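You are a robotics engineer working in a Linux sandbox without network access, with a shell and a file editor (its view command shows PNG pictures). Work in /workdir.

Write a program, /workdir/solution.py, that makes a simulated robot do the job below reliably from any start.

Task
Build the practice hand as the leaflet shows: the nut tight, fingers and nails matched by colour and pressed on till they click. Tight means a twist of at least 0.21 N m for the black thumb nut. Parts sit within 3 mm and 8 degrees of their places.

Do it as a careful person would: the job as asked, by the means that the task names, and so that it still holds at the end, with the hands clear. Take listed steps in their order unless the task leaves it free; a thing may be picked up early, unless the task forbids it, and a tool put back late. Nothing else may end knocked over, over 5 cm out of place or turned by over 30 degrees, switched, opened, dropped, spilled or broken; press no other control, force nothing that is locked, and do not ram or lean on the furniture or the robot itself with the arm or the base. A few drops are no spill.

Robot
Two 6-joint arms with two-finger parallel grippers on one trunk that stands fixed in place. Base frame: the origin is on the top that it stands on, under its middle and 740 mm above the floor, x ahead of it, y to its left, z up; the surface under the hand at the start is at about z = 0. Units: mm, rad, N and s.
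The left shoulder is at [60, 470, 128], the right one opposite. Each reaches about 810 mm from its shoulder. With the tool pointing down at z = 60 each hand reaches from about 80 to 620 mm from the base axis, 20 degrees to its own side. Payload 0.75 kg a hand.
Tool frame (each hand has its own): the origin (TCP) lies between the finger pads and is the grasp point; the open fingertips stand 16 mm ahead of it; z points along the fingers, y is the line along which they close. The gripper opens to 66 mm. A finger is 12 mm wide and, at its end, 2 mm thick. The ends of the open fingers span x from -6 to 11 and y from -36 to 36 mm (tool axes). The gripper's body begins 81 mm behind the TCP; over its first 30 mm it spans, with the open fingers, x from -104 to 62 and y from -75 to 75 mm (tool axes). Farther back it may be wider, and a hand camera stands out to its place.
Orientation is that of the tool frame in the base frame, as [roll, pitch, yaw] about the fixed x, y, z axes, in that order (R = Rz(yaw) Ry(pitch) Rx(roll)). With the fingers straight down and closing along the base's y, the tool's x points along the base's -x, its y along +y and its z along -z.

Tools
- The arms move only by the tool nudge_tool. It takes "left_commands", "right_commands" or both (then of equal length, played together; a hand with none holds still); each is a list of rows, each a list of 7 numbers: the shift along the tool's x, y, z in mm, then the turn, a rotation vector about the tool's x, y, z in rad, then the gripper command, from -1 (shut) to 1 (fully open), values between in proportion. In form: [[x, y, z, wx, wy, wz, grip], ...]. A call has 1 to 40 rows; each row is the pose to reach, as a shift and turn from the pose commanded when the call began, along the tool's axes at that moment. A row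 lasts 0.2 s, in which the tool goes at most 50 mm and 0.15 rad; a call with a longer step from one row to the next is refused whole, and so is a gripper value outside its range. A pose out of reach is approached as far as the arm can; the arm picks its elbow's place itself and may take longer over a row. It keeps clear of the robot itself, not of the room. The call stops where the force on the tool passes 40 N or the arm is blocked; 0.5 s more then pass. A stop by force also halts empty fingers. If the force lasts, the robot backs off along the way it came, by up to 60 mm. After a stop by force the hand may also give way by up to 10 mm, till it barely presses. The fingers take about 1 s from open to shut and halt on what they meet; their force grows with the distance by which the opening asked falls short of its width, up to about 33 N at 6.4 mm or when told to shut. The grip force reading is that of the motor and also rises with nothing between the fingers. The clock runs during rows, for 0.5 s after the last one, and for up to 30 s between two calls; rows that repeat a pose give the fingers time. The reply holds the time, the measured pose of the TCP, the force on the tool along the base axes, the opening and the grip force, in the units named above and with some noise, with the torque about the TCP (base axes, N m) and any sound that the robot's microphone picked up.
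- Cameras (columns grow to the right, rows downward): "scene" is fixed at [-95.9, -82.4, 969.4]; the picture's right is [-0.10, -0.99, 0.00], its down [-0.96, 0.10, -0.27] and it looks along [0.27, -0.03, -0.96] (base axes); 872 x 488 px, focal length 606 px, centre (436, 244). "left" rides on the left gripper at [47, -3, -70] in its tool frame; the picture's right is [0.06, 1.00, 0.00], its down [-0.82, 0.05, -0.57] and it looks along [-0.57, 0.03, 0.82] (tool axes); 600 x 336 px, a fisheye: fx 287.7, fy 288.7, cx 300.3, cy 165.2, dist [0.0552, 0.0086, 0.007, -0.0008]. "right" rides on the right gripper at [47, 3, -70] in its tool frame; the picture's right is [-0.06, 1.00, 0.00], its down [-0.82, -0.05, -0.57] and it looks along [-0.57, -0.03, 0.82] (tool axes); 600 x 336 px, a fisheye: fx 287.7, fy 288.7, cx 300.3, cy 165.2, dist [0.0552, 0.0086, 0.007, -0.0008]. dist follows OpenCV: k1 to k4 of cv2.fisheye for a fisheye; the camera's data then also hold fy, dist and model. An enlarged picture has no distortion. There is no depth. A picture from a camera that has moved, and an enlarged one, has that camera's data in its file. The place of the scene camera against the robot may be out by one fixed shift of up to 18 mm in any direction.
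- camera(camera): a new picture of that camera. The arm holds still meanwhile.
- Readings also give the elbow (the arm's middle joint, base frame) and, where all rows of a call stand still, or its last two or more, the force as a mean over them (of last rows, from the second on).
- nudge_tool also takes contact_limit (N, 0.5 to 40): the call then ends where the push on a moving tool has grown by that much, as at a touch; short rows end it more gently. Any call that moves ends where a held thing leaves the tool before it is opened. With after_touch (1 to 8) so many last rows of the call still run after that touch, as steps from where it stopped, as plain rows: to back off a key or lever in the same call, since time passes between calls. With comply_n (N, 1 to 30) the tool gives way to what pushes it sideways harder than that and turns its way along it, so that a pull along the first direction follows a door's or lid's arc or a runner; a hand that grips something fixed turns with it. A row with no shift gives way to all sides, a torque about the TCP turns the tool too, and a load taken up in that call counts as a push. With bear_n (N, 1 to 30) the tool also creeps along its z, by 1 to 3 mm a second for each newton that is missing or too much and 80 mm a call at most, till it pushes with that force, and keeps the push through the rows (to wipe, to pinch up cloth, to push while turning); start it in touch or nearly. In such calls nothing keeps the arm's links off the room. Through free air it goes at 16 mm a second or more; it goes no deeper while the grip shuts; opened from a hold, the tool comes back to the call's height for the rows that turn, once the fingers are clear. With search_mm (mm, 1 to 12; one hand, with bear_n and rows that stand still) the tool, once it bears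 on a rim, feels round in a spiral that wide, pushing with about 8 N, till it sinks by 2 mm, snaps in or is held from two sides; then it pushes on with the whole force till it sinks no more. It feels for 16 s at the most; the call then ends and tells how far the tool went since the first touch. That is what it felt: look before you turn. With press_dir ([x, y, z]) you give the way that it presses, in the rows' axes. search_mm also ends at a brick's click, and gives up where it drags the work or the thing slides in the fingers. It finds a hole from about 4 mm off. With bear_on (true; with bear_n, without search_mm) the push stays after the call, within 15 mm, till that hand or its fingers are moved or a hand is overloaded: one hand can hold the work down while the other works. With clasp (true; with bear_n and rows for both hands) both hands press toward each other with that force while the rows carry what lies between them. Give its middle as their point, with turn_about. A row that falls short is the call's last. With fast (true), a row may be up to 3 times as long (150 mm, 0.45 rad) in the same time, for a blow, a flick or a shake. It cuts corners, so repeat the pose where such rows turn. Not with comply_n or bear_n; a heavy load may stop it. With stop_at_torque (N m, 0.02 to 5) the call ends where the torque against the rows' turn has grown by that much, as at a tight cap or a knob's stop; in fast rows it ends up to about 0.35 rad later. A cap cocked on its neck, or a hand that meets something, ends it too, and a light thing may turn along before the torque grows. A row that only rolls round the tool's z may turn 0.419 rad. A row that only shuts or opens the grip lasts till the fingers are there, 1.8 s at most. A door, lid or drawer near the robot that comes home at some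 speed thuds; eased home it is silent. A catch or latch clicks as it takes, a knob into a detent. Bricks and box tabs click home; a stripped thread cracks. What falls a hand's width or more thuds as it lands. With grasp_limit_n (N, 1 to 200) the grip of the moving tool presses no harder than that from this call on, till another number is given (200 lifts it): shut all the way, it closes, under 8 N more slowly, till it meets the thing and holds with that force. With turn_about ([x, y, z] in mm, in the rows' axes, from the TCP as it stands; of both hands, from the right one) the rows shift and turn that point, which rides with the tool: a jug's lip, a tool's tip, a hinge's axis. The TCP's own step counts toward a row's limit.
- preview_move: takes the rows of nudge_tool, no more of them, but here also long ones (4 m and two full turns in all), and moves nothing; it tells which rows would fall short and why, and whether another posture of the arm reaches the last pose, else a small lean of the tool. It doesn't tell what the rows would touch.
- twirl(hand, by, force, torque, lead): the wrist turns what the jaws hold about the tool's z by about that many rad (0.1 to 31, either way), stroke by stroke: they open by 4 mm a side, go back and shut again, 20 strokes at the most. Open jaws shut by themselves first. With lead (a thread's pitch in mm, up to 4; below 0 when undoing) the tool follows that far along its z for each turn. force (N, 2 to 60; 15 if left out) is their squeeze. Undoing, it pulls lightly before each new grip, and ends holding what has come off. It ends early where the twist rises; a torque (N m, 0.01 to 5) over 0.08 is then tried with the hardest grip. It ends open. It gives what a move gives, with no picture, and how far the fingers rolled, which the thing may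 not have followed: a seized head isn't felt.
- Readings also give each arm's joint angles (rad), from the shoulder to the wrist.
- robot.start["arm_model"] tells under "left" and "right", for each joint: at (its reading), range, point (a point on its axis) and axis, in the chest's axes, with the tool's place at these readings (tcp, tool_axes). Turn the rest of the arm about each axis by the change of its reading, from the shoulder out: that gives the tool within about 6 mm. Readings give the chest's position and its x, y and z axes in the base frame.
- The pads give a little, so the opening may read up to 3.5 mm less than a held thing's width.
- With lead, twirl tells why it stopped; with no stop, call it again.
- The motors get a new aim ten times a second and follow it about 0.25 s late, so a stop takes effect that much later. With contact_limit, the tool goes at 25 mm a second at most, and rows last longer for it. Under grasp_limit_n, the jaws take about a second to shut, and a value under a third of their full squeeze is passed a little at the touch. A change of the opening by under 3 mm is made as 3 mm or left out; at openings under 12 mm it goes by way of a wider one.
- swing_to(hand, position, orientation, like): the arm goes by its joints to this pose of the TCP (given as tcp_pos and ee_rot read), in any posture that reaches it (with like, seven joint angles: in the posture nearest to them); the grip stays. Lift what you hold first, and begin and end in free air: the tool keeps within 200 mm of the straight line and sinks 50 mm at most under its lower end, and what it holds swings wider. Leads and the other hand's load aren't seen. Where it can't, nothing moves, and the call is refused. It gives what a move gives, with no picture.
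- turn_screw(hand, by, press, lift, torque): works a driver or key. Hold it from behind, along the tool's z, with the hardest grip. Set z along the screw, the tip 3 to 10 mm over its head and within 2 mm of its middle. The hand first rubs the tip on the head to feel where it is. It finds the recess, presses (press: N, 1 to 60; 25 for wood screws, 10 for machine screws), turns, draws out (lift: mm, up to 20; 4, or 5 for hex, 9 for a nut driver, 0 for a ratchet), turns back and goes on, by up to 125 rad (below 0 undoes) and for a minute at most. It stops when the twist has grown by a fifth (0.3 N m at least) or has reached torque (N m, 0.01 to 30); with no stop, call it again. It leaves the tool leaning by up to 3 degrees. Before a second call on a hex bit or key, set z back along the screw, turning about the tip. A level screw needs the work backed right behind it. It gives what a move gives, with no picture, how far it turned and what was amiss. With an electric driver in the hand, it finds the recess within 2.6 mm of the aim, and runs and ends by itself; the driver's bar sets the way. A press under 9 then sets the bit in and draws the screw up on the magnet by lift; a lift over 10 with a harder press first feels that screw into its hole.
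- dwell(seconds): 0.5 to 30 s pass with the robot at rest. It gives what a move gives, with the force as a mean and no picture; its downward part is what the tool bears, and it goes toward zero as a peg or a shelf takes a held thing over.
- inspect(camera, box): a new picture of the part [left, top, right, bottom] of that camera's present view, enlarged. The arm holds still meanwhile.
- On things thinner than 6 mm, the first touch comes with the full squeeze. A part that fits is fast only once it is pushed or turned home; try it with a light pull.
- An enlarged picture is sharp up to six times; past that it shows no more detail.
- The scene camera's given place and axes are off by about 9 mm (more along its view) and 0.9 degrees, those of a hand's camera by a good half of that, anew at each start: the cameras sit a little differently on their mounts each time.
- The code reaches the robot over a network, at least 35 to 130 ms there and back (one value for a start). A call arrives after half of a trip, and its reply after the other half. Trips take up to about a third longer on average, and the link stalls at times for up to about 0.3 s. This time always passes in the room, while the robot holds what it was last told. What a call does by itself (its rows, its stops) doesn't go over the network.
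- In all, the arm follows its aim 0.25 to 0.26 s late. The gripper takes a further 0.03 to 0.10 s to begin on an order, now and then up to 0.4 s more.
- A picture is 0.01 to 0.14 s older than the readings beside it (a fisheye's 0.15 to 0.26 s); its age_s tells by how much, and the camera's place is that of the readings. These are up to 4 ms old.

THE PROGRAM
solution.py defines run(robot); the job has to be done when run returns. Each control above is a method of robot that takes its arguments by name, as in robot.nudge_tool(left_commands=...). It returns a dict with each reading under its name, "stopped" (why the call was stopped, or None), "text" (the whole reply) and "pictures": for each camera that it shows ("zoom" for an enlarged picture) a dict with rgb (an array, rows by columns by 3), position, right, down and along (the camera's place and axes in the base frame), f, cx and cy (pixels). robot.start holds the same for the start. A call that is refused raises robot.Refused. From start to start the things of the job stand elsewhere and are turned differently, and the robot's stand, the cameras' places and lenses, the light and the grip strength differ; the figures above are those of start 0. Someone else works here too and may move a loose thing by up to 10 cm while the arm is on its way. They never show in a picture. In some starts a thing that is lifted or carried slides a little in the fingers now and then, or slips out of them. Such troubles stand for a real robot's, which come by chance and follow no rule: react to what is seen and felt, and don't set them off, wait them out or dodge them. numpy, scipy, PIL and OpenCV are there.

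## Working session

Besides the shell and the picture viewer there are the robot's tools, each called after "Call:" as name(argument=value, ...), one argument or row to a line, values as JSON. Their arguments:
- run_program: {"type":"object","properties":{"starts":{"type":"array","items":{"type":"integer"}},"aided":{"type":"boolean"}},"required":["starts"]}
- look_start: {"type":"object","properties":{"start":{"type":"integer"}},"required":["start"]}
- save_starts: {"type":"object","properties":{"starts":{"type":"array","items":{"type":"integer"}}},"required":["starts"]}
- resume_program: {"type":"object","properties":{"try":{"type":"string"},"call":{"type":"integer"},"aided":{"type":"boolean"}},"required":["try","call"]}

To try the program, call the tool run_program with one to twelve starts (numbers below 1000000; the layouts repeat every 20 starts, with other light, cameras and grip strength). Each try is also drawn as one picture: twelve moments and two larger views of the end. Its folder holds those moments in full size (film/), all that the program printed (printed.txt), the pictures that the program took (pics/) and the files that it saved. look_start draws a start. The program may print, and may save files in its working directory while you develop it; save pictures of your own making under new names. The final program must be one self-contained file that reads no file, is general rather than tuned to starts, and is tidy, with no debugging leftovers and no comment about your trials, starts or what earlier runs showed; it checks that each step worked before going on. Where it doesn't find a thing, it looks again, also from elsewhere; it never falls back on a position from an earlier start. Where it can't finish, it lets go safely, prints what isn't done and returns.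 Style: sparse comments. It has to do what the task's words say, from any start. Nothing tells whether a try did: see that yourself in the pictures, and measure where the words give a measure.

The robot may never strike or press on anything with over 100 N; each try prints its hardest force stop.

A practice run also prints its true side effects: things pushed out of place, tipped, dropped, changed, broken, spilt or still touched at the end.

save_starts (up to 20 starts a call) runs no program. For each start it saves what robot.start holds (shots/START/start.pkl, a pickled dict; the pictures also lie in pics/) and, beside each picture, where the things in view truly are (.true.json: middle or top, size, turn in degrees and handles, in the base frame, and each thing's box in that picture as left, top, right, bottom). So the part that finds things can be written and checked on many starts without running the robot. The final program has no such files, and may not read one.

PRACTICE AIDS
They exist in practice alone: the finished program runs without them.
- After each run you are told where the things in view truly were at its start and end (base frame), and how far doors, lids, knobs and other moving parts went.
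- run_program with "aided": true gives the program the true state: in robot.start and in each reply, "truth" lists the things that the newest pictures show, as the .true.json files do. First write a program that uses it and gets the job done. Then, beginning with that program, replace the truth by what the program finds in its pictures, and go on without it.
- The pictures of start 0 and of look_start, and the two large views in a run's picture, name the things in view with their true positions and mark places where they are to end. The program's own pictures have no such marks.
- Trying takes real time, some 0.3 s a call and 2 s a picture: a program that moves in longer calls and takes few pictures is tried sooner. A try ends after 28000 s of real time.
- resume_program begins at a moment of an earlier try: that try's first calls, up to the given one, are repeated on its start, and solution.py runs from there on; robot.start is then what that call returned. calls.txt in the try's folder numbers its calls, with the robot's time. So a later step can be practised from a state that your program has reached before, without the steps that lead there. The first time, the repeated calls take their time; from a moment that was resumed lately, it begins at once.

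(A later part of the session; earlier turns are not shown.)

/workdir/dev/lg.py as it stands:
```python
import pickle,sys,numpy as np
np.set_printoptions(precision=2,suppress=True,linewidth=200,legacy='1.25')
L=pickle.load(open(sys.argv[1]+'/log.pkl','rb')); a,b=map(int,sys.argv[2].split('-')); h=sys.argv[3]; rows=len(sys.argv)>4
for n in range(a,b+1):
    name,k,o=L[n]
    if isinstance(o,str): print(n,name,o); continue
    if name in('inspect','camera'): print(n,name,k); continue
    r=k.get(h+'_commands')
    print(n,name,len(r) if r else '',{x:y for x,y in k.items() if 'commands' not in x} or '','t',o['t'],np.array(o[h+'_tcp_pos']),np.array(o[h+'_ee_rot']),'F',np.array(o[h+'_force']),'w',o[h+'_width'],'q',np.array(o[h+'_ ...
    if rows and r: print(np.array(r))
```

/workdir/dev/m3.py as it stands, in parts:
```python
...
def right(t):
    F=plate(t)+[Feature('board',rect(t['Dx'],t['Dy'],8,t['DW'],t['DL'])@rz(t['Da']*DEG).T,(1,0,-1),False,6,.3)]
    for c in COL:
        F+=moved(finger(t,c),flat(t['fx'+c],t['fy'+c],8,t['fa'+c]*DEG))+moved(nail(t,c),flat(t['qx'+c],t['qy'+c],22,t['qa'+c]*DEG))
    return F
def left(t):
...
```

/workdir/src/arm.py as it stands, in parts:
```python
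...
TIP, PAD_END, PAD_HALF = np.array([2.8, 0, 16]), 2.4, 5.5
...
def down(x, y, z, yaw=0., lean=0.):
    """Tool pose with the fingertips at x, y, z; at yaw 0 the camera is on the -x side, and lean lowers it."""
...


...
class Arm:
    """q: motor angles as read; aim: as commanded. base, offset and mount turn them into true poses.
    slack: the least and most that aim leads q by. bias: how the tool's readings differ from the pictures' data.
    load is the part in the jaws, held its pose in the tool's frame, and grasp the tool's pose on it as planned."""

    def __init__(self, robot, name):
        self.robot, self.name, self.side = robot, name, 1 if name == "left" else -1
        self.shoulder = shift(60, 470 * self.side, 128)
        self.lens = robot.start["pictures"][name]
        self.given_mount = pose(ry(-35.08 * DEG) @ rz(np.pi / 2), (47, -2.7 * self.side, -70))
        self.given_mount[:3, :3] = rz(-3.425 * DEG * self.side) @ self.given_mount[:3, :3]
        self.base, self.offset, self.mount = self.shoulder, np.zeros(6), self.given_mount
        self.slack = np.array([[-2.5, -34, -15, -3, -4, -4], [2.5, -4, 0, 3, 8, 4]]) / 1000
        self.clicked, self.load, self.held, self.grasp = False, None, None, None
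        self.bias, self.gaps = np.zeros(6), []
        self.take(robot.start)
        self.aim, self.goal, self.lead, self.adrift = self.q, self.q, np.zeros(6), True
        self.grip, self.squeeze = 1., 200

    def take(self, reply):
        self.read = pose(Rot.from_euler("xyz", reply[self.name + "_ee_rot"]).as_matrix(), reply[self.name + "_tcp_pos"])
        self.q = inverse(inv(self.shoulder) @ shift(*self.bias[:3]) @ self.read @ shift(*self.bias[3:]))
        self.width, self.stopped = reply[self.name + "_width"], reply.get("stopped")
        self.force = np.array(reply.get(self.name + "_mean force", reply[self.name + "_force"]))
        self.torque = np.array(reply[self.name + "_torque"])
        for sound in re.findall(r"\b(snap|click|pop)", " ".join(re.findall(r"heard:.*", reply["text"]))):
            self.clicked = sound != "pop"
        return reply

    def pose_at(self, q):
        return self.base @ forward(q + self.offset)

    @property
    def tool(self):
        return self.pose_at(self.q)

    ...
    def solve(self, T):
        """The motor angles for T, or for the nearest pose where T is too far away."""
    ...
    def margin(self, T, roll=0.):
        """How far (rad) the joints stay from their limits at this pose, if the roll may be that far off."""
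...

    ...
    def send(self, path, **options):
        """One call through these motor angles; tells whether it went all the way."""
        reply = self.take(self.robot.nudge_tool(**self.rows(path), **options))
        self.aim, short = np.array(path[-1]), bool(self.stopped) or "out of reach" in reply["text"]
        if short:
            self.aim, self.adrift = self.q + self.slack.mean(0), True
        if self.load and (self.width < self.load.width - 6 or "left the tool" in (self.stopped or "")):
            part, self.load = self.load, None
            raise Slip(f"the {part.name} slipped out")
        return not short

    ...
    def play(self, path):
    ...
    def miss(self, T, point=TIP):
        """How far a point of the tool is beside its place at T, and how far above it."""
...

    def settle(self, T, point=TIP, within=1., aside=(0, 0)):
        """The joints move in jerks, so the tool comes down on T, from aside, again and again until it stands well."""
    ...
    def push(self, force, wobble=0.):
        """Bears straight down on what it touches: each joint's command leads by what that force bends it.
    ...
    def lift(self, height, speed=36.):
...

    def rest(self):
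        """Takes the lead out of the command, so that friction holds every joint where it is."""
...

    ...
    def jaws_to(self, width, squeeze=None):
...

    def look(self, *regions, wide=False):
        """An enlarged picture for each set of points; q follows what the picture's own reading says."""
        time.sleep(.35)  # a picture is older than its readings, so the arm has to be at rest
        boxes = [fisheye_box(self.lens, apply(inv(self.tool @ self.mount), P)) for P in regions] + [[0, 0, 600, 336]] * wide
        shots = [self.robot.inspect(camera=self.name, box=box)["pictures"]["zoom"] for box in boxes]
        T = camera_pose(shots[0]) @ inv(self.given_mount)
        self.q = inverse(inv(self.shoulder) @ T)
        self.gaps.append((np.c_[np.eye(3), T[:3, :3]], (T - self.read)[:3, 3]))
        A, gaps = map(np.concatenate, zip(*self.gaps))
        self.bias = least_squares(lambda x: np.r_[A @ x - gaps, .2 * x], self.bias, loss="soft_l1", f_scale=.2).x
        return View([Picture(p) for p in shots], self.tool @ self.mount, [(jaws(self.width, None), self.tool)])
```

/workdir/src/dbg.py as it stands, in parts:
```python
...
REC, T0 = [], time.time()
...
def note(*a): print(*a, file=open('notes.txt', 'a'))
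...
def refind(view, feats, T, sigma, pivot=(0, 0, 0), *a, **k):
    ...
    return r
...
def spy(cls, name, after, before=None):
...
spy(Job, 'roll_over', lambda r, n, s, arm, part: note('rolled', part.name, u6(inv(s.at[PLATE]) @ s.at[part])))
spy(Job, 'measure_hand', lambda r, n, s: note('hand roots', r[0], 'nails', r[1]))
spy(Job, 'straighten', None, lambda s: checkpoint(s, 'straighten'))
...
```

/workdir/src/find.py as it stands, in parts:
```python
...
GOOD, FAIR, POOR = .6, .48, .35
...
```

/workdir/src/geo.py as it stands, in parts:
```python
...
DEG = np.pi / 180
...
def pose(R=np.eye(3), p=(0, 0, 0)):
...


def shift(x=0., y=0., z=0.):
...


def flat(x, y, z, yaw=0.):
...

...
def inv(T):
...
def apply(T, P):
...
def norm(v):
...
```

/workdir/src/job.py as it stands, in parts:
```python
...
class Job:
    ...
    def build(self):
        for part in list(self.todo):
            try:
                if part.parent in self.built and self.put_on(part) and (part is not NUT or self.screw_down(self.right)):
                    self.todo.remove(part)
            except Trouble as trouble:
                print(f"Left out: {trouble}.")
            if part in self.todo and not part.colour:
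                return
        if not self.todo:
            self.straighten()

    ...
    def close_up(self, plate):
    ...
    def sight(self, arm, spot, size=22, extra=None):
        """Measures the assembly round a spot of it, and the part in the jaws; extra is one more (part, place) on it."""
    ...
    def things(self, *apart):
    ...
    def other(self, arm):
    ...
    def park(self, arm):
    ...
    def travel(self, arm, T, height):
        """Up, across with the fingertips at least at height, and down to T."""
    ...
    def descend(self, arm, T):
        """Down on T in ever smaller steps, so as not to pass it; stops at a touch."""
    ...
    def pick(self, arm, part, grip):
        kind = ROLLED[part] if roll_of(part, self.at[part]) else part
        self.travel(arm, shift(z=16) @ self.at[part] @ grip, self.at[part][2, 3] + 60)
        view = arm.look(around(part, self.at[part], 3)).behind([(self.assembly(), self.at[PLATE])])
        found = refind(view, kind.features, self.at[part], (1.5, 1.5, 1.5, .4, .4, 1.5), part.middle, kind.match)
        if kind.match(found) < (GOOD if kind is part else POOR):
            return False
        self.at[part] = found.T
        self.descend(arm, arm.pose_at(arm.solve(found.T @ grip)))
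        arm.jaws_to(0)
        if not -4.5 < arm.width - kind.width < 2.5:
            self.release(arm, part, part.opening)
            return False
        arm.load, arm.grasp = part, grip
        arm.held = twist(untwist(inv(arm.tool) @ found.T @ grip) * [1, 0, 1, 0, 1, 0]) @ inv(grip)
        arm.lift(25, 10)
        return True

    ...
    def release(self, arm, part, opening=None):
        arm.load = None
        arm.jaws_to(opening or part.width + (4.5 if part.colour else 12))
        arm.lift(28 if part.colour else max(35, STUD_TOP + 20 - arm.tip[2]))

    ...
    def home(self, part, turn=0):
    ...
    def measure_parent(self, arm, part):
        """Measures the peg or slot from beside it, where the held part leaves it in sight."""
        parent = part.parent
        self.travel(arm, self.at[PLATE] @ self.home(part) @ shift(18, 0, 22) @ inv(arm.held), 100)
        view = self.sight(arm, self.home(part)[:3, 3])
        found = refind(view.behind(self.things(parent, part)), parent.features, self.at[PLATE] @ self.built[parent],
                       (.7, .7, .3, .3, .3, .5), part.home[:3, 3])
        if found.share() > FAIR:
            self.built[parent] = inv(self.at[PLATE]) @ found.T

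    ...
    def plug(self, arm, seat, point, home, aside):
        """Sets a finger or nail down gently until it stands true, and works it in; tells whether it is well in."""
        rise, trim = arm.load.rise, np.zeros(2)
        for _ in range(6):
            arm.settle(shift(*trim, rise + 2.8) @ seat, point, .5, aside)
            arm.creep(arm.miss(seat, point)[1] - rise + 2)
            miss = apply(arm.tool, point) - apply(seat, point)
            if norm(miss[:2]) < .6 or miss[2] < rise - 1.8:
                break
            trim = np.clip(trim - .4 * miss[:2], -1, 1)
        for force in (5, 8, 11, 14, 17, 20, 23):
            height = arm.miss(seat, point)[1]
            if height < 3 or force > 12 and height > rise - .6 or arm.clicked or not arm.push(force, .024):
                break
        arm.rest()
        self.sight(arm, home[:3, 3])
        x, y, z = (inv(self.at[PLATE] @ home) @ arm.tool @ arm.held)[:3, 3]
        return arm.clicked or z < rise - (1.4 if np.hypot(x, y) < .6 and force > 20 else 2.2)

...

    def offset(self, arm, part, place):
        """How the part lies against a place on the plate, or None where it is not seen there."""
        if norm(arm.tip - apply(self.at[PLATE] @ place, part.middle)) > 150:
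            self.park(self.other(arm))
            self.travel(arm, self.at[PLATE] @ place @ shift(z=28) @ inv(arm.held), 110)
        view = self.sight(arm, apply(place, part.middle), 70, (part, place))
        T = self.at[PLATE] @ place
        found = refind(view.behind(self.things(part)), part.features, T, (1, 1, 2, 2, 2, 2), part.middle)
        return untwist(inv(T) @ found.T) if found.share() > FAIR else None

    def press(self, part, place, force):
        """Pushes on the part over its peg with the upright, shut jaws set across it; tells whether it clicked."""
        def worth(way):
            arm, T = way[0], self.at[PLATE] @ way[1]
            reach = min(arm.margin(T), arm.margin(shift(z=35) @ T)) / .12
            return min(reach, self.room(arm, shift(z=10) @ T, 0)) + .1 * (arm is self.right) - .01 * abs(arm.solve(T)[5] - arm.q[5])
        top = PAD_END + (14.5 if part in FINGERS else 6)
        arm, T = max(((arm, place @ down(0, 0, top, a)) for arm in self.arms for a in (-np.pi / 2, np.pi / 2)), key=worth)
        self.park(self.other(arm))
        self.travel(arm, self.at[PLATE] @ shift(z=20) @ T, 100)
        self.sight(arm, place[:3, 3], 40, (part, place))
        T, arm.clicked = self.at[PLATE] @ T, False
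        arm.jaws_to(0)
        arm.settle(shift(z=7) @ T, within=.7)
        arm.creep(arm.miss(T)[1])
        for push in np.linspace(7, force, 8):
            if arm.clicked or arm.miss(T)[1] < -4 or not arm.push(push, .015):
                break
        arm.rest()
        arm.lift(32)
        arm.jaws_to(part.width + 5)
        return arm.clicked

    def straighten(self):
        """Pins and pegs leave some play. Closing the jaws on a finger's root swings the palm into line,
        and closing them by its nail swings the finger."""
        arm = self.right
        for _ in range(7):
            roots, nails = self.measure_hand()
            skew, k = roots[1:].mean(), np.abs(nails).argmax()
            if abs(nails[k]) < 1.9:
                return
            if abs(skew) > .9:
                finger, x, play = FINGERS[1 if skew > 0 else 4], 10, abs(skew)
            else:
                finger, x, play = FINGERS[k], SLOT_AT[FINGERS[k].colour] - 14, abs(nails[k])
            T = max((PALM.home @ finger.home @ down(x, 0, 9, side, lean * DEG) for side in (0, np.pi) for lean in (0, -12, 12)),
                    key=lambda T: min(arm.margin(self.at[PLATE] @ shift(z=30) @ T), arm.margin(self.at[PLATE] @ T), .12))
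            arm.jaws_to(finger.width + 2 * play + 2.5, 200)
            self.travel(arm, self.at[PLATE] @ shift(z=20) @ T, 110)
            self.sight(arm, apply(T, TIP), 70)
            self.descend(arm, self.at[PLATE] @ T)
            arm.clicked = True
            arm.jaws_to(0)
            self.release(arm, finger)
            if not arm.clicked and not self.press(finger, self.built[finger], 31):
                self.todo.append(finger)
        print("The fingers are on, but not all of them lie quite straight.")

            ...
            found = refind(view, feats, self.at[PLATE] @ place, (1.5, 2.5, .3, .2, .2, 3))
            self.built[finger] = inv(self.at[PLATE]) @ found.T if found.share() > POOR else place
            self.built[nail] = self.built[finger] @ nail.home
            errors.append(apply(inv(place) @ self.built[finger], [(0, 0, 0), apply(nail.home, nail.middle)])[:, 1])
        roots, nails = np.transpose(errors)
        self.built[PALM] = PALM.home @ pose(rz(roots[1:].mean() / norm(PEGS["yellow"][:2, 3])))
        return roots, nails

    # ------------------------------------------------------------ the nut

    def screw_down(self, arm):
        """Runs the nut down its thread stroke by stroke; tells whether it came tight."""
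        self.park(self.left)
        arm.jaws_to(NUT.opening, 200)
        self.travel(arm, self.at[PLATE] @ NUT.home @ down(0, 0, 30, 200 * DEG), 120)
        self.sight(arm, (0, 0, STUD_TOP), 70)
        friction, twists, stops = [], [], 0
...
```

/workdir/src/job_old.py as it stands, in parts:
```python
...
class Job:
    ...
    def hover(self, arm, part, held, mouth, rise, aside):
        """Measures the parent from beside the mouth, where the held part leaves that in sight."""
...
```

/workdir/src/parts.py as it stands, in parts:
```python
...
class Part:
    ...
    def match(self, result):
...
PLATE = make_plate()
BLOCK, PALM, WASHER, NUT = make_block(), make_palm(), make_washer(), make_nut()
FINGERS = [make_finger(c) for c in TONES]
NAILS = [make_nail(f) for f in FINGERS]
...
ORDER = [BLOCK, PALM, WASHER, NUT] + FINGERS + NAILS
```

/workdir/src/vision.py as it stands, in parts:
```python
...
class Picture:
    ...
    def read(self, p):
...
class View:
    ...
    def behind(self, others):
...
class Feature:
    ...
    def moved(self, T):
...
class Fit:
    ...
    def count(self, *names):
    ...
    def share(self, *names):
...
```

```bash
cd /workdir/runs; sed -n 416,461p 051_start5/notes.txt | cut -c1-200; python3 ../dev/lg.py 051_start5 796-822 right | cut -c1-170; grep -c "heard: pop" 05[01]_*/notes.txt; grep -h "heard" 0*/notes.txt | sed 's/.*heard//' | sort | uniq -c
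```

```text
== blue_nail call 782 cpu 75 wall 2546 [ 0.52  0.01  0.19  0.29 -0.16 -0.22] [ 0.01 -0.4  -0.57  0.25  0.08 -0.05]
  grip left -2.16 [-2.8  0.  17.7] 0 0
  grip right 0.96 [-2.8  0.  17.7] 0 0
  grip right 0.96 [-2.8  0.  17.7] 0 0
  ov133 search blue nail floor 19 (array([ 165.66, -293.  ,   24.89]), -90.7, 0.3, 0.94, False)
  grip right 1.0 [-2.8  0.  17.7] 0 0
  ov134 blue nail 0.94 d [-0.44  0.23  0.5   0.02 -0.18 -0.12] edge 80/85
  settle True 3 [ 0.82 -0.04] [ 0.43 -0.2  -0.4 ] [[-1, -21, -16, -1, -1, -6], [2, 7, -2, 4, 9, 1]]
    sink [ 166.   -285.88   25.38] [2.3 1.  6.2] 29.9
    sink [ 165.88 -286.12   25.17] [1.3 0.3 5.6] 29.9
    sink [ 165.76 -285.87   23.76] [1.1 1.2 6.1] 29.9
  descend [ 0.93 -0.38]
  ov135 blue nail 0.88 d [-0.71  0.28  0.3  -0.83 -1.99 -2.81] edge 57/65
picked blue nail width 14.1 tip in part [ 0.98 -0.24  0.99] tilt 2.6 camera x 1.0
  ov136 blue nail 0.94 d [ 0.11 -0.04  0.2   0.65  0.8   0.4 ] edge 61/65
  ov137 asm 0.70 d [-0.26 -1.66  1.04  0.59 -0.05  0.29] edge 208/332 post 31/31 top 1/1 stud 17/31 pin 0/25 hole 37/43 tab 6/6 face 34/45 dot 23/24 slot 65/67
  ov138 blue finger 0.59 d [ 0.14 -0.02  0.1  -0.01  0.14  0.03] dot 24/24 slot 15/15 edge 27/73
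  # 810 nudge_tool heard: pop
  settle True 8 [ 1.34 -2.32] [-0.13  0.15  0.04] [[-1, -33, -16, -2, -1, 1], [2, -13, -2, 2, 9, 6]]
  ov139 blue nail 0.97 d [ 0.09 -0.12  0.25  0.6   1.67  0.99] edge 62/64
  ov140 asm 0.68 d [ 0.19  0.36 -0.05  0.14  0.02 -0.02] edge 225/362 post 38/38 stud 14/31 pin 4/25 hole 33/34 tab 10/10 face 28/33 dot 11/24 slot 50/52
  settle True 5 [ 0.71 -1.22] [ 0.14  0.01 -0.11] [[-1, -35, -14, -3, -2, 0], [2, -16, 2, 1, 9, 5]]
    sink [237.72  45.03  63.23] [-0.4 -0.4  3.5] 13.9
  touch [-0.29 -0.58  7.17] 3.5
  settle True 3 [ 0.56 -1.11] [ 0.16 -0.12 -0.01] [[-2, -34, -16, -2, 1, 0], [2, -14, -2, 3, 10, 5]]
    sink [237.23  45.27  63.34] [-0.8 -1.6  3.6] 13.9
  touch [ 0.18 -0.31  7.28] 3.6
    push 5 [237.56  44.46  61.34] [ 0.2 -3.9  3.2] 13.9
    push 8 [237.26  45.53  60.15] [ 5.3 12.9 12.9] 13.9
    push 11 [235.94  44.7   59.12] [ 2.4 10.6 14.2] 13.9
    push 14 [235.89  44.89  57.02] [-2.5 -5.6 10.7] 13.9
  ov141 blue nail 0.95 d [ 0.05 -0.03  0.12  0.02  0.54  0.67] edge 62/65
  ov142 asm 0.69 d [-0.   -0.11  0.51  0.39  0.   -0.04] edge 192/318 post 34/35 stud 21/31 pin 3/25 hole 42/42 tab 10/10 face 24/30 dot 24/24 slot 44/52
plug True [ 0.65  1.19  1.06  0.14 -1.08  0.47]
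  ov143 asm 0.70 d [ 0.29 -0.27  0.16  0.26  0.01 -0.01] edge 276/444 post 43/43 stud 21/31 pin 2/25 hole 42/42 tab 12/12 face 32/37 dot 35/37 slot 44/52
  ov144 blue nail 0.98 d [ 0.5   1.19 -1.24  0.54 -0.29  0.59] edge 83/85
offset blue nail [ 0.51  1.15 -1.27  0.54 -0.29  0.59] clicked False
  ov145 asm 0.66 d [ 0.02  0.67 -1.21 -1.45  0.31 -0.26] edge 312/537 post 0/1 pin 16/25 hole 28/28 tab 31/34 face 15/18 dot 96/120 slot 20/26
  settle True 2 [0.58 2.2 ] [ 0.   -0.28  0.07] [[-2, -31, -16, -1, -1, -1], [2, -9, -1, 4, 9, 5]]
  # 851 nudge_tool heard: snap
    sink [238.65  43.07  62.83] [ 6.2 14.7 11.4] 0.0
pressed blue nail True place [238.05  44.18  54.93]
  ov146 asm 0.68 d [-0.1  -0.   -0.14 -0.02  0.02  0.03] edge 362/579 post 0/1 stud 4/11 pin 16/25 hole 36/36 tab 23/28 face 20/23 dot 100/120 slot 18/26
  ov147 blue nail 1.00 d [-0.29  1.43 -0.05 -1.84 -2.52  0.86] edge 89/89
offset blue nail [-0.16  1.24 -0.33 -1.84 -2.52  0.86] clicked True
== green_nail call 857 cpu 90 wall 2967 [ 0.52  0.01  0.19  0.29 -0.16 -0.22] [-0.01 -0.39 -0.59  0.27  0.09 -0.08]
796 nudge_tool 2  t 1481.8 [ 182.2 -291.4   39.8] [ 3.12  0.   -1.57] F [1.3 0.3 5.6] w 29.9 q [ 0.96 -0.23  0.    2.5   0.02  0.88 -0.63] 
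797 nudge_tool 2  t 1482.9 [ 182.1 -291.2   38.4] [ 3.12  0.   -1.57] F [1.1 1.2 6.1] w 29.9 q [ 0.96 -0.23  0.    2.51  0.02  0.87 -0.63] 
798 nudge_tool 2  t 1483.9 [ 181.6 -291.8   38.5] [ 3.12  0.   -1.57] F [-1.5 -1.1 -4.2] w 29.9 q [ 0.96 -0.23  0.    2.51  0.02  0.87 -0.63] 
799 nudge_tool 3  t 1485.5 [ 182.1 -291.6   38.5] [ 3.12  0.   -1.57] F [1.5 3.6 1.5] w 14.3 q [ 0.95 -0.23  0.    2.51  0.02  0.87 -0.64] 
800 nudge_tool 6  t 1487.4 [ 182.2 -290.4   64.9] [ 3.12 -0.   -1.57] F [ 1.5 -1.5 -7.8] w 14.1 q [ 0.96 -0.29  0.    2.46  0.02  0.99 -0.63] 
801 inspect {'camera': 'right', 'box': [241, 112, 348, 122]}
802 nudge_tool 6  t 1489.7 [ 182.2 -290.4  114.9] [ 3.12  0.   -1.56] F [ 0.1  0.  -8.5] w 14.1 q [ 0.95 -0.38  0.    2.34  0.02  1.2  -0.64] 
803 nudge_tool 40  t 1498.5 [236.8  32.6 108.1] [-3.09  0.03  2.38] F [ -7.2 -21.5  -4.6] w 14.1 q [ 1.23  0.73  0.    0.85 -0.    1.62  2.  ] 
804 nudge_tool 11  t 1501.3 [240.7  53.2  82.7] [-3.09  0.04  2.21] F [ 7.3 24.4  3.3] w 14.1 q [ 1.24  0.87  0.    0.69 -0.    1.66  2.17] 
805 inspect {'camera': 'right', 'box': [243, 115, 351, 125]}
806 inspect {'camera': 'right', 'box': [253, 153, 355, 163]}
807 inspect {'camera': 'right', 'box': [0, 0, 600, 336]}
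808 nudge_tool 11  t 1507.3 [252.5  34.3  75.9] [-3.12 -0.02  2.2 ] F [ 2.1  4.1 10.1] w 14.1 q [1.2  0.73 0.   0.97 0.03 1.46 2.13] 
809 nudge_tool 10  t 1509.9 [251.9  34.6  74.1] [-3.12 -0.02  2.2 ] F [ 7.9 17.1 12.1] w 14.1 q [1.2  0.72 0.   0.98 0.03 1.44 2.13] 
810 nudge_tool 10  t 1512.6 [249.8  33.6  75.1] [-3.12 -0.02  2.2 ] F [ 7.3 13.1 10.5] w 14.1 q [1.2  0.72 0.   0.99 0.03 1.44 2.13] 
811 nudge_tool 10  t 1515.2 [250.5  34.   75.8] [-3.12 -0.03  2.2 ] F [ 5.9 14.4  8.6] w 14.1 q [1.2  0.72 0.   0.99 0.03 1.44 2.14] 
812 nudge_tool 10  t 1517.8 [250.9  33.3  77.1] [-3.12 -0.02  2.2 ] F [4.8 9.3 7.4] w 14.1 q [1.2  0.72 0.   0.98 0.03 1.45 2.13] 
813 nudge_tool 10  t 1520.5 [250.5  34.4  78. ] [-3.13 -0.02  2.2 ] F [-2.6 -5.7 -0.4] w 13.9 q [1.2  0.72 0.   0.98 0.03 1.44 2.14] 
814 nudge_tool 10  t 1523.1 [251.6  35.7  85.6] [-3.13 -0.03  2.2 ] F [2.5 5.8 3.9] w 13.9 q [1.2  0.71 0.   0.96 0.03 1.46 2.13] 
815 nudge_tool 10  t 1525.7 [252.1  33.3  78.3] [-3.12 -0.03  2.2 ] F [4.  8.9 5.3] w 13.9 q [1.19 0.71 0.   0.99 0.03 1.44 2.13] 
816 inspect {'camera': 'right', 'box': [241, 115, 352, 125]}
817 inspect {'camera': 'right', 'box': [241, 115, 359, 125]}
818 inspect {'camera': 'right', 'box': [0, 0, 600, 336]}
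819 nudge_tool 10  t 1531.4 [251.1  34.9  75.3] [-3.14 -0.06  2.18] F [ 7.6 17.5  7. ] w 13.9 q [1.19 0.69 0.   1.03 0.05 1.39 2.15] 
820 nudge_tool 10  t 1534.1 [251.   33.4  78.5] [-3.13 -0.05  2.18] F [3.9 9.9 3.8] w 13.9 q [1.19 0.69 0.   1.03 0.05 1.4  2.14] 
821 nudge_tool 10  t 1536.7 [251.7  34.9  81.9] [ 3.14 -0.06  2.19] F [2.4 4.5 3.9] w 13.9 q [1.19 0.69 0.   1.02 0.05 1.4  2.14] 
822 nudge_tool 10  t 1539.3 [252.2  34.6  82.2] [-3.14 -0.06  2.18] F [2.8 2.8 3.5] w 13.9 q [1.19 0.69 0.   1.02 0.05 1.4  2.14] 
050_start0/notes.txt:0
050_start1/notes.txt:0
050_start10/notes.txt:0
050_start16/notes.txt:0
050_start18/notes.txt:0
050_start2/notes.txt:0
050_start3/notes.txt:0
050_start4/notes.txt:0
050_start5/notes.txt:0
050_start6/notes.txt:0
050_start7/notes.txt:0
050_start8/notes.txt:0
051_start1/notes.txt:0
051_start11/notes.txt:0
051_start12/notes.txt:0
051_start13/notes.txt:0
051_start14/notes.txt:0
051_start15/notes.txt:1
051_start2/notes.txt:0
051_start3/notes.txt:0
051_start5/notes.txt:1
051_start6/notes.txt:0
051_start7/notes.txt:0
051_start8/notes.txt:0
      2 : pop
    185 : snap
```

```bash
cd /workdir/runs; n=$(grep -n "heard: pop" 051_start15/notes.txt | cut -d: -f1); sed -n "$((n-22)),$((n+32))p" 051_start15/notes.txt | cut -c1-190; python3 - <<'EOF'
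import pickle
for r in ('051_start5','051_start15'):
    L=pickle.load(open(r+'/log.pkl','rb'))
    for i,(n,k,o) in enumerate(L):
        if isinstance(o,dict) and 'heard: pop' in o.get('text',''): print(r,i,o['text'][:900]); print([x for x in o])
EOF
```

```text
    sink [ 176.77 -296.24   25.52] [0.8 0.6 6. ] 30.0
    sink [ 176.67 -296.34   25.11] [ 0.7 -0.6  6. ] 30.0
  descend [2.1  0.09]
  ov128 blue nail 0.90 d [ 0.22  0.01 -0.21 -0.12  1.19  0.04] edge 70/78
picked blue nail width 14.0 tip in part [-1.89 -0.01  1.94] tilt 1.0 camera x 1.0
  ov129 blue nail 0.97 d [-0.07 -0.01  0.13  0.29  0.61 -0.06] edge 75/77
  ov130 asm 0.60 d [-1.35 -1.3   1.15  0.85  0.07  0.86] edge 148/272 post 35/35 top 2/7 stud 12/31 pin 2/25 hole 18/42 face 32/35 dot 24/24 slot 37/44
  ov131 blue finger 0.70 d [-0.15  0.46  0.25  0.03  0.26  0.56] dot 24/24 slot 14/14 edge 37/69
  settle True 4 [ 0.71 -2.2 ] [-0.21  0.09  0.07] [[-4, -33, -13, -2, 1, -5], [0, -8, -2, 3, 10, 2]]
  ov132 blue nail 0.97 d [-0.01  0.01  0.18  0.1   1.31 -0.13] edge 74/76
  ov133 asm 0.62 d [ 0.65  0.61  0.63  0.06  0.45 -0.25] edge 175/304 post 35/35 top 1/5 stud 6/31 pin 4/25 hole 18/42 tab 8/8 face 28/31 dot 20/24 slot 52/52
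  settle True 2 [ 0.33 -2.12] [-0.27 -0.05  0.12] [[-4, -38, -10, -2, -3, -3], [0, -15, 3, 3, 8, 3]]
    sink [241.02  33.82  61.61] [ 6.6 11.4  9.2] 14.0
  touch [0.67 0.23 4.92] 9.2
  settle True 3 [ 0.53 -0.24] [-0.07  0.07 -0.11] [[-3, -41, -11, -3, 0, -5], [0, -20, 1, 2, 10, 2]]
    sink [241.94  33.14  62.65] [2.8 5.8 6.3] 14.0
  touch [-0.36 -0.18  5.97] 6.3
    push 5 [242.35  32.31  61.2 ] [-2.  -4.3  4.8] 14.0
    push 8 [241.85  32.98  59.56] [-1.7 -2.4  5.4] 14.0
  ov134 blue nail 0.95 d [ 0.01 -0.01  0.37  0.23  2.31 -0.09] edge 72/76
  ov135 asm 0.65 d [ 1.23 -0.17 -1.51 -0.66 -0.04 -0.64] edge 202/296 post 33/34 top 1/5 stud 6/31 pin 5/25 hole 15/42 tab 7/7 face 30/33 dot 24/24 slot 32/52
plug False [ 0.1   0.92  4.96  0.04 -0.42  0.37]
  # 694 nudge_tool heard: pop
  settle True 2 [ 0.89 -1.87] [-0.14 -0.1   0.08] [[-4, -43, -12, -1, 1, -7], [0, -23, -1, 5, 10, 0]]
  ov136 blue nail 0.96 d [ 0.07 -0.05 -0.6  -0.01 -4.28  0.13] edge 73/76
  ov137 asm 0.63 d [-0.75  0.23  0.3  -0.22  0.02  0.21] edge 192/299 post 35/35 top 1/5 stud 6/31 pin 4/25 hole 15/42 tab 8/8 face 29/32 dot 6/24 slot 52/52
  settle True 3 [ 0.22 -0.37] [ 0.08 -0.17  0.27] [[-4, -37, -10, -2, -1, -5], [0, -14, 2, 3, 9, 1]]
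    sink [241.8   33.84  62.2 ] [2.8 7.7 7.2] 14.0
  touch [ 0.42 -0.04  6.48] 7.2
    push 5 [242.87  33.98  60.42] [2.  3.6 6.6] 14.0
    push 8 [243.09  33.71  59.34] [ 5.9 13.7 13.4] 14.0
    push 11 [242.23  32.83  58.55] [ 0.3  0.2 12.4] 14.0
  ov138 blue nail 0.97 d [ 0.04 -0.04  0.12 -0.09 -2.02  0.16] edge 71/73
  ov139 asm 0.60 d [-0.79  0.15 -0.42 -0.37 -0.25  0.33] edge 179/301 post 34/34 top 2/6 stud 7/31 pin 4/25 hole 19/42 tab 6/8 face 26/32 dot 4/24 slot 52/52
plug True [-0.96 -0.4   3.51 -0.28 -4.45  0.06]
  ov140 asm 0.69 d [ 0.37  0.34 -0.17  0.2  -0.03 -0.09] edge 287/395 post 41/41 top 3/5 stud 11/31 pin 8/25 hole 16/42 tab 5/12 face 32/35 dot 12/37 slot 52/52
  ov141 blue nail 0.98 d [-1.21 -0.23  1.79  0.02 -3.75  0.09] edge 88/90
offset blue nail [-1.01 -0.23  1.37  0.02 -3.75  0.09] clicked False
  ov142 asm 0.77 d [ 1.05  0.68  0.59 -0.04  0.27 -0.42] edge 343/444 post 10/10 pin 19/25 hole 10/28 tab 26/26 face 8/11 dot 79/92 slot 3/11
  settle True 1 [0.54 2.06] [ 0.28 -0.14 -0.19] [[-4, -34, -13, -2, 2, -5], [0, -12, -3, 3, 11, 0]]
    sink [241.94  36.57  64.63] [ 6.8 16.2  4.1] 0.0
    push 7.0 [241.49  35.24  64.84] [1.6 3.  1.9] 0.0
    push 10.0 [242.14  33.52  63.65] [ -6.3 -16.8  -2.2] 0.0
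    push 13.0 [242.08  33.96  63.17] [-1.9 -8.8  3.4] 0.0
    push 16.0 [243.12  33.18  62.26] [1.9 0.2 8.9] 0.0
  # 728 nudge_tool heard: snap
    push 19.0 [242.83  34.3   61.58] [ 2.7  4.8 13.5] 0.0
pressed blue nail True place [241.96  35.8   53.91]
  ov143 asm 0.78 d [-0.13  0.43  0.15  0.02 -0.11  0.06] edge 402/501 post 10/10 pin 23/25 hole 12/28 tab 24/25 face 14/18 dot 84/114 slot 11/22
  ov144 blue nail 1.00 d [-0.22 -0.11  0.44 -1.36 -1.91  0.93] edge 89/89
offset blue nail [-0.13 -0.29  0.22 -1.36 -1.91  0.93] clicked True
== green_nail call 734 cpu 102 wall 2421 [-0.09 -0.2   0.07  0.31 -0.15 -0.14] [-0.12  0.28 -0.36  0.2   0.12  0.05]
  grip left -2.22 [-2.8  0.  17.7] 0 0
  grip right 0.69 [-2.07  0.   17.86] 12 0
  grip right 0.69 [-2.07  0.   17.86] 12 0
051_start5 810 t: 1512.6
left_tcp_pos: [319.0, 422.8, 246.5]
left_ee_rot: [3.089, -0.052, -3.067]
left_force: [0.7, 0.3, 0.6]
left_torque: [0.0, -0.02, 0.0]
left_width: 41.5
left_grasp_force: 0.1
left_joint angles: [0.208, -0.272, 0.0, 1.801, -0.037, 1.679, 0.278]
left_elbow: [37.1, 474.9, 433.0]
right_tcp_pos: [249.8, 33.6, 75.1]
right_ee_rot: [-3.119, -0.023, 2.201]
right_force: [7.3, 13.1, 10.5]
right_torque: [-0.3, 0.15, 0.01]
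right_width: 14.1
right_grasp_force: 33.0
right_joint angles: [1.199, 0.717, 0.0, 0.988, 0.031, 1.443, 2.135]
right_elbow: [148.0, -244.0, 315.0]
right joints allow a turn about the tool's z of: [0.873, -5.061]
chest position: [-0.0, -0.1, 128.0]
chest axes: [[1.0, 0.0, 0.0001], [0.0, 1.0, 0.0], [-0.0001, 0.0, 1.0]]
heard: pop
['stopped', 'text', 't', 'left_tcp_pos', 'left_ee_rot', 'left_force', 'left_torque', 'left_width', 'left_grasp_force', 'left_joint angles', 'left_elbow', 'right_tcp_pos', 'right_ee_rot', 'right_force', 'right_torque', 'right_width', 'right_grasp_force', 'right_joint angles', 'right_elbow', "right joints allow a turn about the tool's z of", 'chest position', 'chest axes', 'heard']
051_start15 694 t: 1317.2
left_tcp_pos: [328.0, 429.6, 248.2]
left_ee_rot: [-3.115, 0.033, 3.121]
left_force: [0.4, -0.6, 0.4]
left_torque: [-0.03, 0.01, -0.02]
left_width: 40.8
left_grasp_force: 0.0
left_joint angles: [0.134, -0.312, 0.0, 1.829, 0.023, 1.59, 0.113]
left_elbow: [24.9, 475.0, 431.9]
right_tcp_pos: [274.3, 25.4, 71.9]
right_ee_rot: [-3.093, -0.066, 2.072]
right_force: [5.0, 13.6, 3.9]
right_torque: [-0.28, 0.06, -0.01]
right_width: 14.0
right_grasp_force: 29.0
right_joint angles: [1.133, 0.719, 0.0, 0.998, 0.084, 1.424, 2.189]
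right_elbow: [163.0, -251.2, 315.0]
right joints allow a turn about the tool's z of: [0.873, -5.236]
chest position: [-0.1, -0.0, 127.9]
chest axes: [[1.0, 0.0, 0.0], [0.0, 1.0, 0.0], [0.0, 0.0, 1.0]]
heard: pop
['stopped', 'text', 't', 'left_tcp_pos', 'left_ee_rot', 'left_force', 'left_torque', 'left_width', 'left_grasp_force', 'left_joint angles', 'left_elbow', 'right_tcp_pos', 'right_ee_rot', 'right_force', 'right_torque', 'right_width', 'right_grasp_force', 'right_joint angles', 'right_elbow', "right joints allow a turn about the tool's z of", 'chest position', 'chest axes', 'heard']
```

```bash
cd /workdir/runs; python3 - <<'EOF'
import pickle,glob,re,collections,numpy as np
C=collections.Counter()
for f in sorted(glob.glob('05[01]_*/log.pkl')):
    for n,k,o in pickle.load(open(f,'rb')):
        if isinstance(o,dict) and ('heard' in o or 'heard' in o.get('text','')): C[n,str(o.get('heard'))]+=1
print(C)
rows=[]
for f in sorted(glob.glob('05[01]_*/notes.txt')):
    cur=None;out=[]
    for l in open(f):
        m=re.match(r'== (\w+)_finger',l)
        if l.startswith('=='):
            cur=m and [m.group(1)[:2]]
            if cur: out.append(cur)
        elif cur and l.startswith(('plug','offset')) and '[' in l:
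            v=np.array(l[l.index('[')+1:l.index(']')].split(),float); cur.append(('P' if l[0]=='p' else 'C' if 'clicked True' in l else 'o')+'%.1f'%v[5])
    print(f.split('/')[0][4:].ljust(8),' | '.join(' '.join(c) for c in out))
EOF
```

```text
Counter({('nudge_tool', 'snap'): 173, ('nudge_tool', 'pop'): 2})
start0   bl P0.2 o0.2 C0.9 | gr P-0.3 o-0.7 C-0.7 | ye P-1.4 o-1.3 C-1.8 | or P-0.5 P0.2 o2.2 C1.8 | pi P-0.6 o-0.7 C-0.6
start1   
start10  bl P0.1 o0.4 C0.3 | gr P-0.1 o-0.1 C-0.2 | ye P-0.3 o-0.3 C0.2 | or P0.6 o0.8 C1.3 | pi P0.3 o0.0 C0.6
start16  bl P-0.6 o-0.6 C0.1 | gr P-0.4 o-0.2 C0.6 | ye | or P-0.1 o-0.1 C1.5 | pi P0.8 o0.5 C1.4
start18  bl P0.1 o-0.0 C-0.1 | gr P-1.8 o0.3 C-0.1 | ye P0.0 o0.3 C-0.3 | or P-0.0 o0.1 C0.0 | pi P-0.0 o0.3 C0.5
start2   bl P0.4 o0.7 C0.6 | gr P-0.1 P0.8 P-0.0 P0.6 P2.4 P0.8 P-13.9 | ye | or
start3   
start4   bl P-0.1 o-0.5 C-0.4 | gr P0.1 o1.5 C0.6 | ye P-0.1 o-0.2 C0.1 | or P-0.1 o2.0 C2.1 | pi P0.0 o-0.1 C-0.1
start5   
start6   
start7   bl P0.3 o-0.7 C0.6 | gr P0.1 P0.1 o-0.2 C-0.9 | ye P-0.7 o-1.0 C0.1 | or P-0.1 P1.7 P0.4 P2.5 P1.7 P0.1 o1.2 C-0.1 | pi
start8   bl P0.1 P-2.5
start1   bl P-0.1 o-0.1 C-0.6 | gr P0.2 o0.4 C-0.8 | ye P-0.2 o-0.3 C-0.2 | or P0.1 o-0.1 C0.1 | pi P0.3 o0.2 C0.4
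start11  bl P0.2 o0.1 C-0.1 | gr P0.1 o2.8 C0.4 | ye P-0.2 o-0.2 C-0.3 | or P0.1 o0.6 C-0.3 | pi P0.2 o1.3 C2.2
start12  bl P-0.2 o-0.8 C0.1 | gr P0.1 o1.6 C1.1 | ye P-0.4 o-0.6 C0.1 | or P0.1 o1.8 C1.6 | pi P0.2 o0.5 C0.3
start13  bl P0.1 o-0.2 C-2.6 | gr P0.7 o1.3 C0.2 | ye P0.4 o0.6 C0.0 | or P-0.1 o-0.3 C0.1 | pi P0.5 o1.2 C1.2
start14  bl P-0.3 o-0.4 C-0.3 | gr P-0.1 o-0.0 C-0.3 | ye P-0.4 o-0.7 C-0.4 | or P-0.0 o0.2 C0.1 | pi P-0.2 o-0.2 C0.1
start15  bl P-0.2 o0.1 C0.3 | gr P-0.7 o0.8 C0.9 | ye P-0.4 o0.5 C0.9 | or P-0.6 o-0.5 C1.3 | pi P-0.7 o-0.1 C1.0
start2   bl P-0.0 o-0.0 C0.2 | gr P-1.1 o-1.3 C-1.4 | ye P-0.5 o2.4 C1.4 | or P-0.8 o-1.0 C-1.1 | pi P-0.1 o-0.2 C0.2
start3   bl P0.1 o0.2 C-0.5 | gr P-0.2 o-0.2 C-0.3 | ye P-0.1 o-0.2 C-0.2 | or P-0.1 o0.2 C-0.8 | pi P-0.2 o-0.5 C0.1
start5   bl P0.3 o-0.3 C0.2 | gr P-0.4 o-0.7 C0.3 | ye P-0.1 o-0.3 C0.6 | or P-0.2 o-0.2 C-0.0 | pi P0.1 o3.9 C4.0
start6   bl P0.2 o0.1 C0.3 | gr P-0.2 o0.0 C-0.6 | ye P-0.1 o-0.2 C0.0 | or P-0.2 o-0.2 C0.1 | pi P0.1 o0.8 C1.0
start7   bl P0.1 o0.0 C-0.2 | gr P-0.6 o-0.5 C-0.4 | ye P-0.4 o-0.6 C-0.1 | or P-0.4 o-0.2 C1.0 | pi P-0.6 o-0.9 C0.1
start8   bl P-0.1 o-0.1 C-0.5 | gr P-0.1 o-0.4 C-0.8 | ye P-0.1 o-0.2 C-0.2 | or P0.2 o0.4 C-0.1 | pi P-0.3 o0.1 C0.2
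```

```bash
cd /workdir/src; for f in geo vision parts arm find job; do cp $f.py ${f}_v6.py; done; python3 - <<'EOF'
def sub(f,a,b):
    s=open(f).read(); assert s.count(a)==1,(f,a,s.count(a)); open(f,'w').write(s.replace(a,b))
def between(f,a,b,new):
    s=open(f).read(); i=s.index(a); j=s.index(b,i); open(f,'w').write(s[:i]+new+s[j:])
sub('arm.py','''        self.clicked, self.load, self.held, self.grasp = False, None, None, None
''','''        self.clicked, self.clicks, self.load, self.held, self.grasp = False, 0, None, None, None
''')
sub('arm.py','''    load is the part in the jaws, held its pose in the tool's frame, and grasp the tool's pose on it as planned."""''',
'''    load is the part in the jaws, held its pose in the tool's frame, and grasp the tool's pose on it as planned.
    clicks: the clicks heard, less the pops."""''')
sub('arm.py','''        for sound in re.findall(r"\\b(snap|click|pop)", " ".join(re.findall(r"heard:.*", reply["text"]))):
            self.clicked = sound != "pop"
        return reply
''','''        return reply

    def listen(self, reply):
        for sound in re.findall(r"\\b(snap|click|pop)", " ".join(re.findall(r"heard:.*", reply["text"]))):
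            self.clicks += -1 if sound == "pop" else 1
            self.clicked |= sound != "pop"
        return reply
''')
sub('arm.py','''        reply = self.take(self.robot.nudge_tool(**self.rows(path), **options))
''','''        reply = self.take(self.robot.nudge_tool(**self.rows(path), **options))
''')
sub('arm.py','''        self.torque = np.array(reply[self.name + "_torque"])
        return reply
''','''        self.torque = np.array(reply[self.name + "_torque"])
        return self.listen(reply)
''')
sub('arm.py','''        shots = [self.robot.inspect(camera=self.name, box=box)["pictures"]["zoom"] for box in boxes]''',
'''        shots = [self.listen(self.robot.inspect(camera=self.name, box=box))["pictures"]["zoom"] for box in boxes]''')

sub('job.py','''                    self.todo.remove(part)
''','''                    self.todo.remove(part)
                    self.mend(part)
''')
sub('job.py','''(4.5 if part.colour else 12)''','''(7.5 if part.colour else 12)''')
sub('job.py','''        self.travel(arm, self.at[PLATE] @ self.home(part) @ shift(18, 0, 22) @ inv(arm.held), 100)
''','''        beside = self.at[PLATE] @ self.home(part) @ shift(18, 0, 22) @ inv(arm.held)
        self.travel(arm, beside, 100)
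        arm.settle(beside, within=3)
''')
between('job.py','''        for force in (5, 8, 11, 14, 17, 20, 23):''','''    def offset(self''','''        for enough in (3, 1.2):
            for force in (5, 8, 11, 14, 17, 20, 23):
                height = arm.miss(seat, point)[1]
                if height < enough or force > 12 and height > rise - .6 or arm.clicked or not arm.push(force, .024):
                    break
            arm.rest()
            self.sight(arm, home[:3, 3])
            x, y, z = (inv(self.at[PLATE] @ home) @ arm.tool @ arm.held)[:3, 3]
            if arm.clicked or z < rise - (1.4 if np.hypot(x, y) < .6 and force > 20 else 2.2):
                return True
            if z > rise - .8 or np.hypot(x, y) > 1.5:
                break
        return False

    def secure(self, arm, part, home):
        """Presses a finger or nail until it clicks, and tells whether the part sits in its place."""
        for force, back in ((28, .8), (31, 2), (31, -.5), (34, 1)):
            if not part.colour or arm.clicked:
                break
            self.mend(part)
            off = self.offset(arm, part, home @ shift(z=2))
            if off is None or norm(off[:2]) > 3:
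                return False
            if part in FINGERS and abs(off[5]) > 1.5 * DEG:
                self.pinch(part, home)
            arm.clicked = self.press(part, home @ shift(-back * (part in NAILS)), force)
        for _ in range(2):
            off = self.offset(arm, part, home)
            if part.colour or off is not None and norm(off[:2]) < 2.5 and off[2] < 2.8 and norm(off[3:5]) < 6 * DEG:
                self.built[part] = home if off is None else home @ flat(*off[:2], 0, off[5])
                return True
            arm.lift(20)
        return False

    def mend(self, near):
        """After a pop, presses the fitted fingers and nails, the likeliest first, until one clicks anew."""
        fitted = sorted((p for p in ORDER if p.colour and p not in self.todo),
                        key=lambda p: (p is not near.parent, norm((self.built[p] - self.home(near))[:2, 3])))
        for part in fitted + fitted[:1]:
            if self.left.clicks + self.right.clicks >= len(fitted):
                return
            if part in FINGERS:
                self.pinch(part, self.built[part])
            self.press(part, self.built[part] @ shift(-1. * (part in NAILS)), 33)
        self.todo += fitted[:len(fitted) - self.left.clicks - self.right.clicks]

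''')
between('job.py','''    def press(self, part, place, force):''','''        arm.jaws_to(0)
        arm.settle(shift(z=7)''','''    def hover(self, part, place, ways, width):
        """Brings the hand that suits best over one of these tool poses on a part; gives the arm and that pose."""
        def worth(way):
            arm, T = way[0], self.at[PLATE] @ way[1]
            reach = min(arm.margin(T), arm.margin(shift(z=35) @ T)) / .12
            room = self.room(arm, shift(z=14) @ T, width, part)
            return min(reach, room) + .1 * (arm is self.right) - .01 * abs(arm.solve(T)[5] - arm.q[5])
        arm, T = max(((arm, place @ way) for arm in self.arms for way in ways), key=worth)
        self.park(self.other(arm))
        self.travel(arm, self.at[PLATE] @ shift(z=20) @ T, 100)
        self.sight(arm, place[:3, 3], 40, (part, place))
        return arm, self.at[PLATE] @ T

    def press(self, part, place, force):
        """Pushes on the part over its peg with the upright, shut jaws set across it; tells whether it clicked."""
        top = PAD_END + (14.5 if part in FINGERS else 6)
        arm, T = self.hover(part, place, [down(0, 0, top, a) for a in (-np.pi / 2, np.pi / 2)], 0)
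        arm.clicked = False
''')
between('job.py','''    def straighten(self):''','''    # ------------------------------------------------------------ the nut''','''    def pinch(self, part, place, angle=0.):
        """Squares a finger or the palm between the jaws, and twists it clockwise by angle."""
        opening = part.width + (7 if part.colour else 12)
        ways = [down(11 * (part in FINGERS), 0, 9, side) for side in (0, np.pi)]
        arm, T = self.hover(part, place, ways, opening)
        arm.jaws_to(opening, 200)
        self.descend(arm, T)
        arm.jaws_to(0)
        start = arm.q[5]
        for _ in range(16):
            if abs(arm.q[5] - start) > abs(angle) - .004 or abs(arm.torque[2]) > 1.6:
                break
            arm.play([arm.aim + [0, 0, 0, 0, 0, .012 * np.sign(angle)]] * 3)
        arm.rest()
        self.release(arm, part)

    def straighten(self):
        """The palm has play on its pins: twists it until the nails lie as near to their places as they can."""
        turns, give, last = np.arange(-3, 3, .05) * DEG, 1.7 * DEG, 0
        for _ in range(5):
            aside, levers = self.measure_hand()
            worst = np.abs(aside - turns[:, None] * levers).max(1)
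            if np.abs(aside).max() < max(1.8, worst.min() + .6):
                return
            skew = turns[worst.argmin()]
            give, last = np.clip(give + .7 * skew * last, .5 * DEG, 3.5 * DEG), np.sign(skew)
            self.pinch(PALM, self.built[PALM], skew + give * last)

    def measure_hand(self):
        """How far each nail lies beside its place on the plate, and how far that is from the stud."""
        view, errors, levers = self.close_up(self.at[PLATE]), [], []
        plate = refind(view.behind(self.things(PLATE)), PLATE.features, self.at[PLATE], (3, 3, 2, .2, .2, 2), PLATE.middle).T
        for finger, nail in zip(FINGERS, NAILS):
            place, middle = PALM.home @ finger.home, apply(nail.home, nail.middle)
            feats = finger.features + [f.moved(nail.home) for f in nail.features]
            found = refind(view, feats, plate @ place, (1.5, 2.5, .3, .2, .2, 3))
            errors.append(apply(inv(plate @ place) @ found.T, middle)[1] * (found.share() > POOR))
            levers.append(norm(apply(place, middle)[:2]))
        return np.array(errors), np.array(levers)

''')
sub('dbg.py',"""note('hand roots', r[0], 'nails', r[1]))""","""note('hand nails', r[0]))
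spy(Job, 'pinch', lambda r, n, s, part, place, a=0: note('pinched', part.name, a / DEG, 'torque', max(abs(l[2].get(h + '_torque', [0] * 3)[2]) for l in REC[0].log[-n:] for h in ('left', 'right') if isinstance(l[2], dict))))""")
EOF
sed -n '/def hover/,/def pinch/p' job.py; grep -n "clicked" job.py
```

```text
    def hover(self, part, place, ways, width):
        """Brings the hand that suits best over one of these tool poses on a part; gives the arm and that pose."""
        def worth(way):
            arm, T = way[0], self.at[PLATE] @ way[1]
            reach = min(arm.margin(T), arm.margin(shift(z=35) @ T)) / .12
            room = self.room(arm, shift(z=14) @ T, width, part)
            return min(reach, room) + .1 * (arm is self.right) - .01 * abs(arm.solve(T)[5] - arm.q[5])
        arm, T = max(((arm, place @ way) for arm in self.arms for way in ways), key=worth)
        self.park(self.other(arm))
        self.travel(arm, self.at[PLATE] @ shift(z=20) @ T, 100)
        self.sight(arm, place[:3, 3], 40, (part, place))
        return arm, self.at[PLATE] @ T

    def press(self, part, place, force):
        """Pushes on the part over its peg with the upright, shut jaws set across it; tells whether it clicked."""
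        top = PAD_END + (14.5 if part in FINGERS else 6)
        arm, T = self.hover(part, place, [down(0, 0, top, a) for a in (-np.pi / 2, np.pi / 2)], 0)
        arm.clicked = False
        arm.jaws_to(0)
        arm.settle(shift(z=7) @ T, within=.7)
        arm.creep(arm.miss(T)[1])
        for push in np.linspace(7, force, 8):
            if arm.clicked or arm.miss(T)[1] < -4 or not arm.push(push, .015):
                break
        arm.rest()
        arm.lift(32)
        arm.jaws_to(part.width + 5)
        return arm.clicked

    def pinch(self, part, place, angle=0.):
396:                self.busy.clicked = False
414:                return arm.clicked or not part.colour
487:                if height < enough or force > 12 and height > rise - .6 or arm.clicked or not arm.push(force, .024):
492:            if arm.clicked or z < rise - (1.4 if np.hypot(x, y) < .6 and force > 20 else 2.2):
501:            if not part.colour or arm.clicked:
509:            arm.clicked = self.press(part, home @ shift(-back * (part in NAILS)), force)
554:        """Pushes on the part over its peg with the upright, shut jaws set across it; tells whether it clicked."""
557:        arm.clicked = False
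562:            if arm.clicked or arm.miss(T)[1] < -4 or not arm.push(push, .015):
567:        return arm.clicked
```

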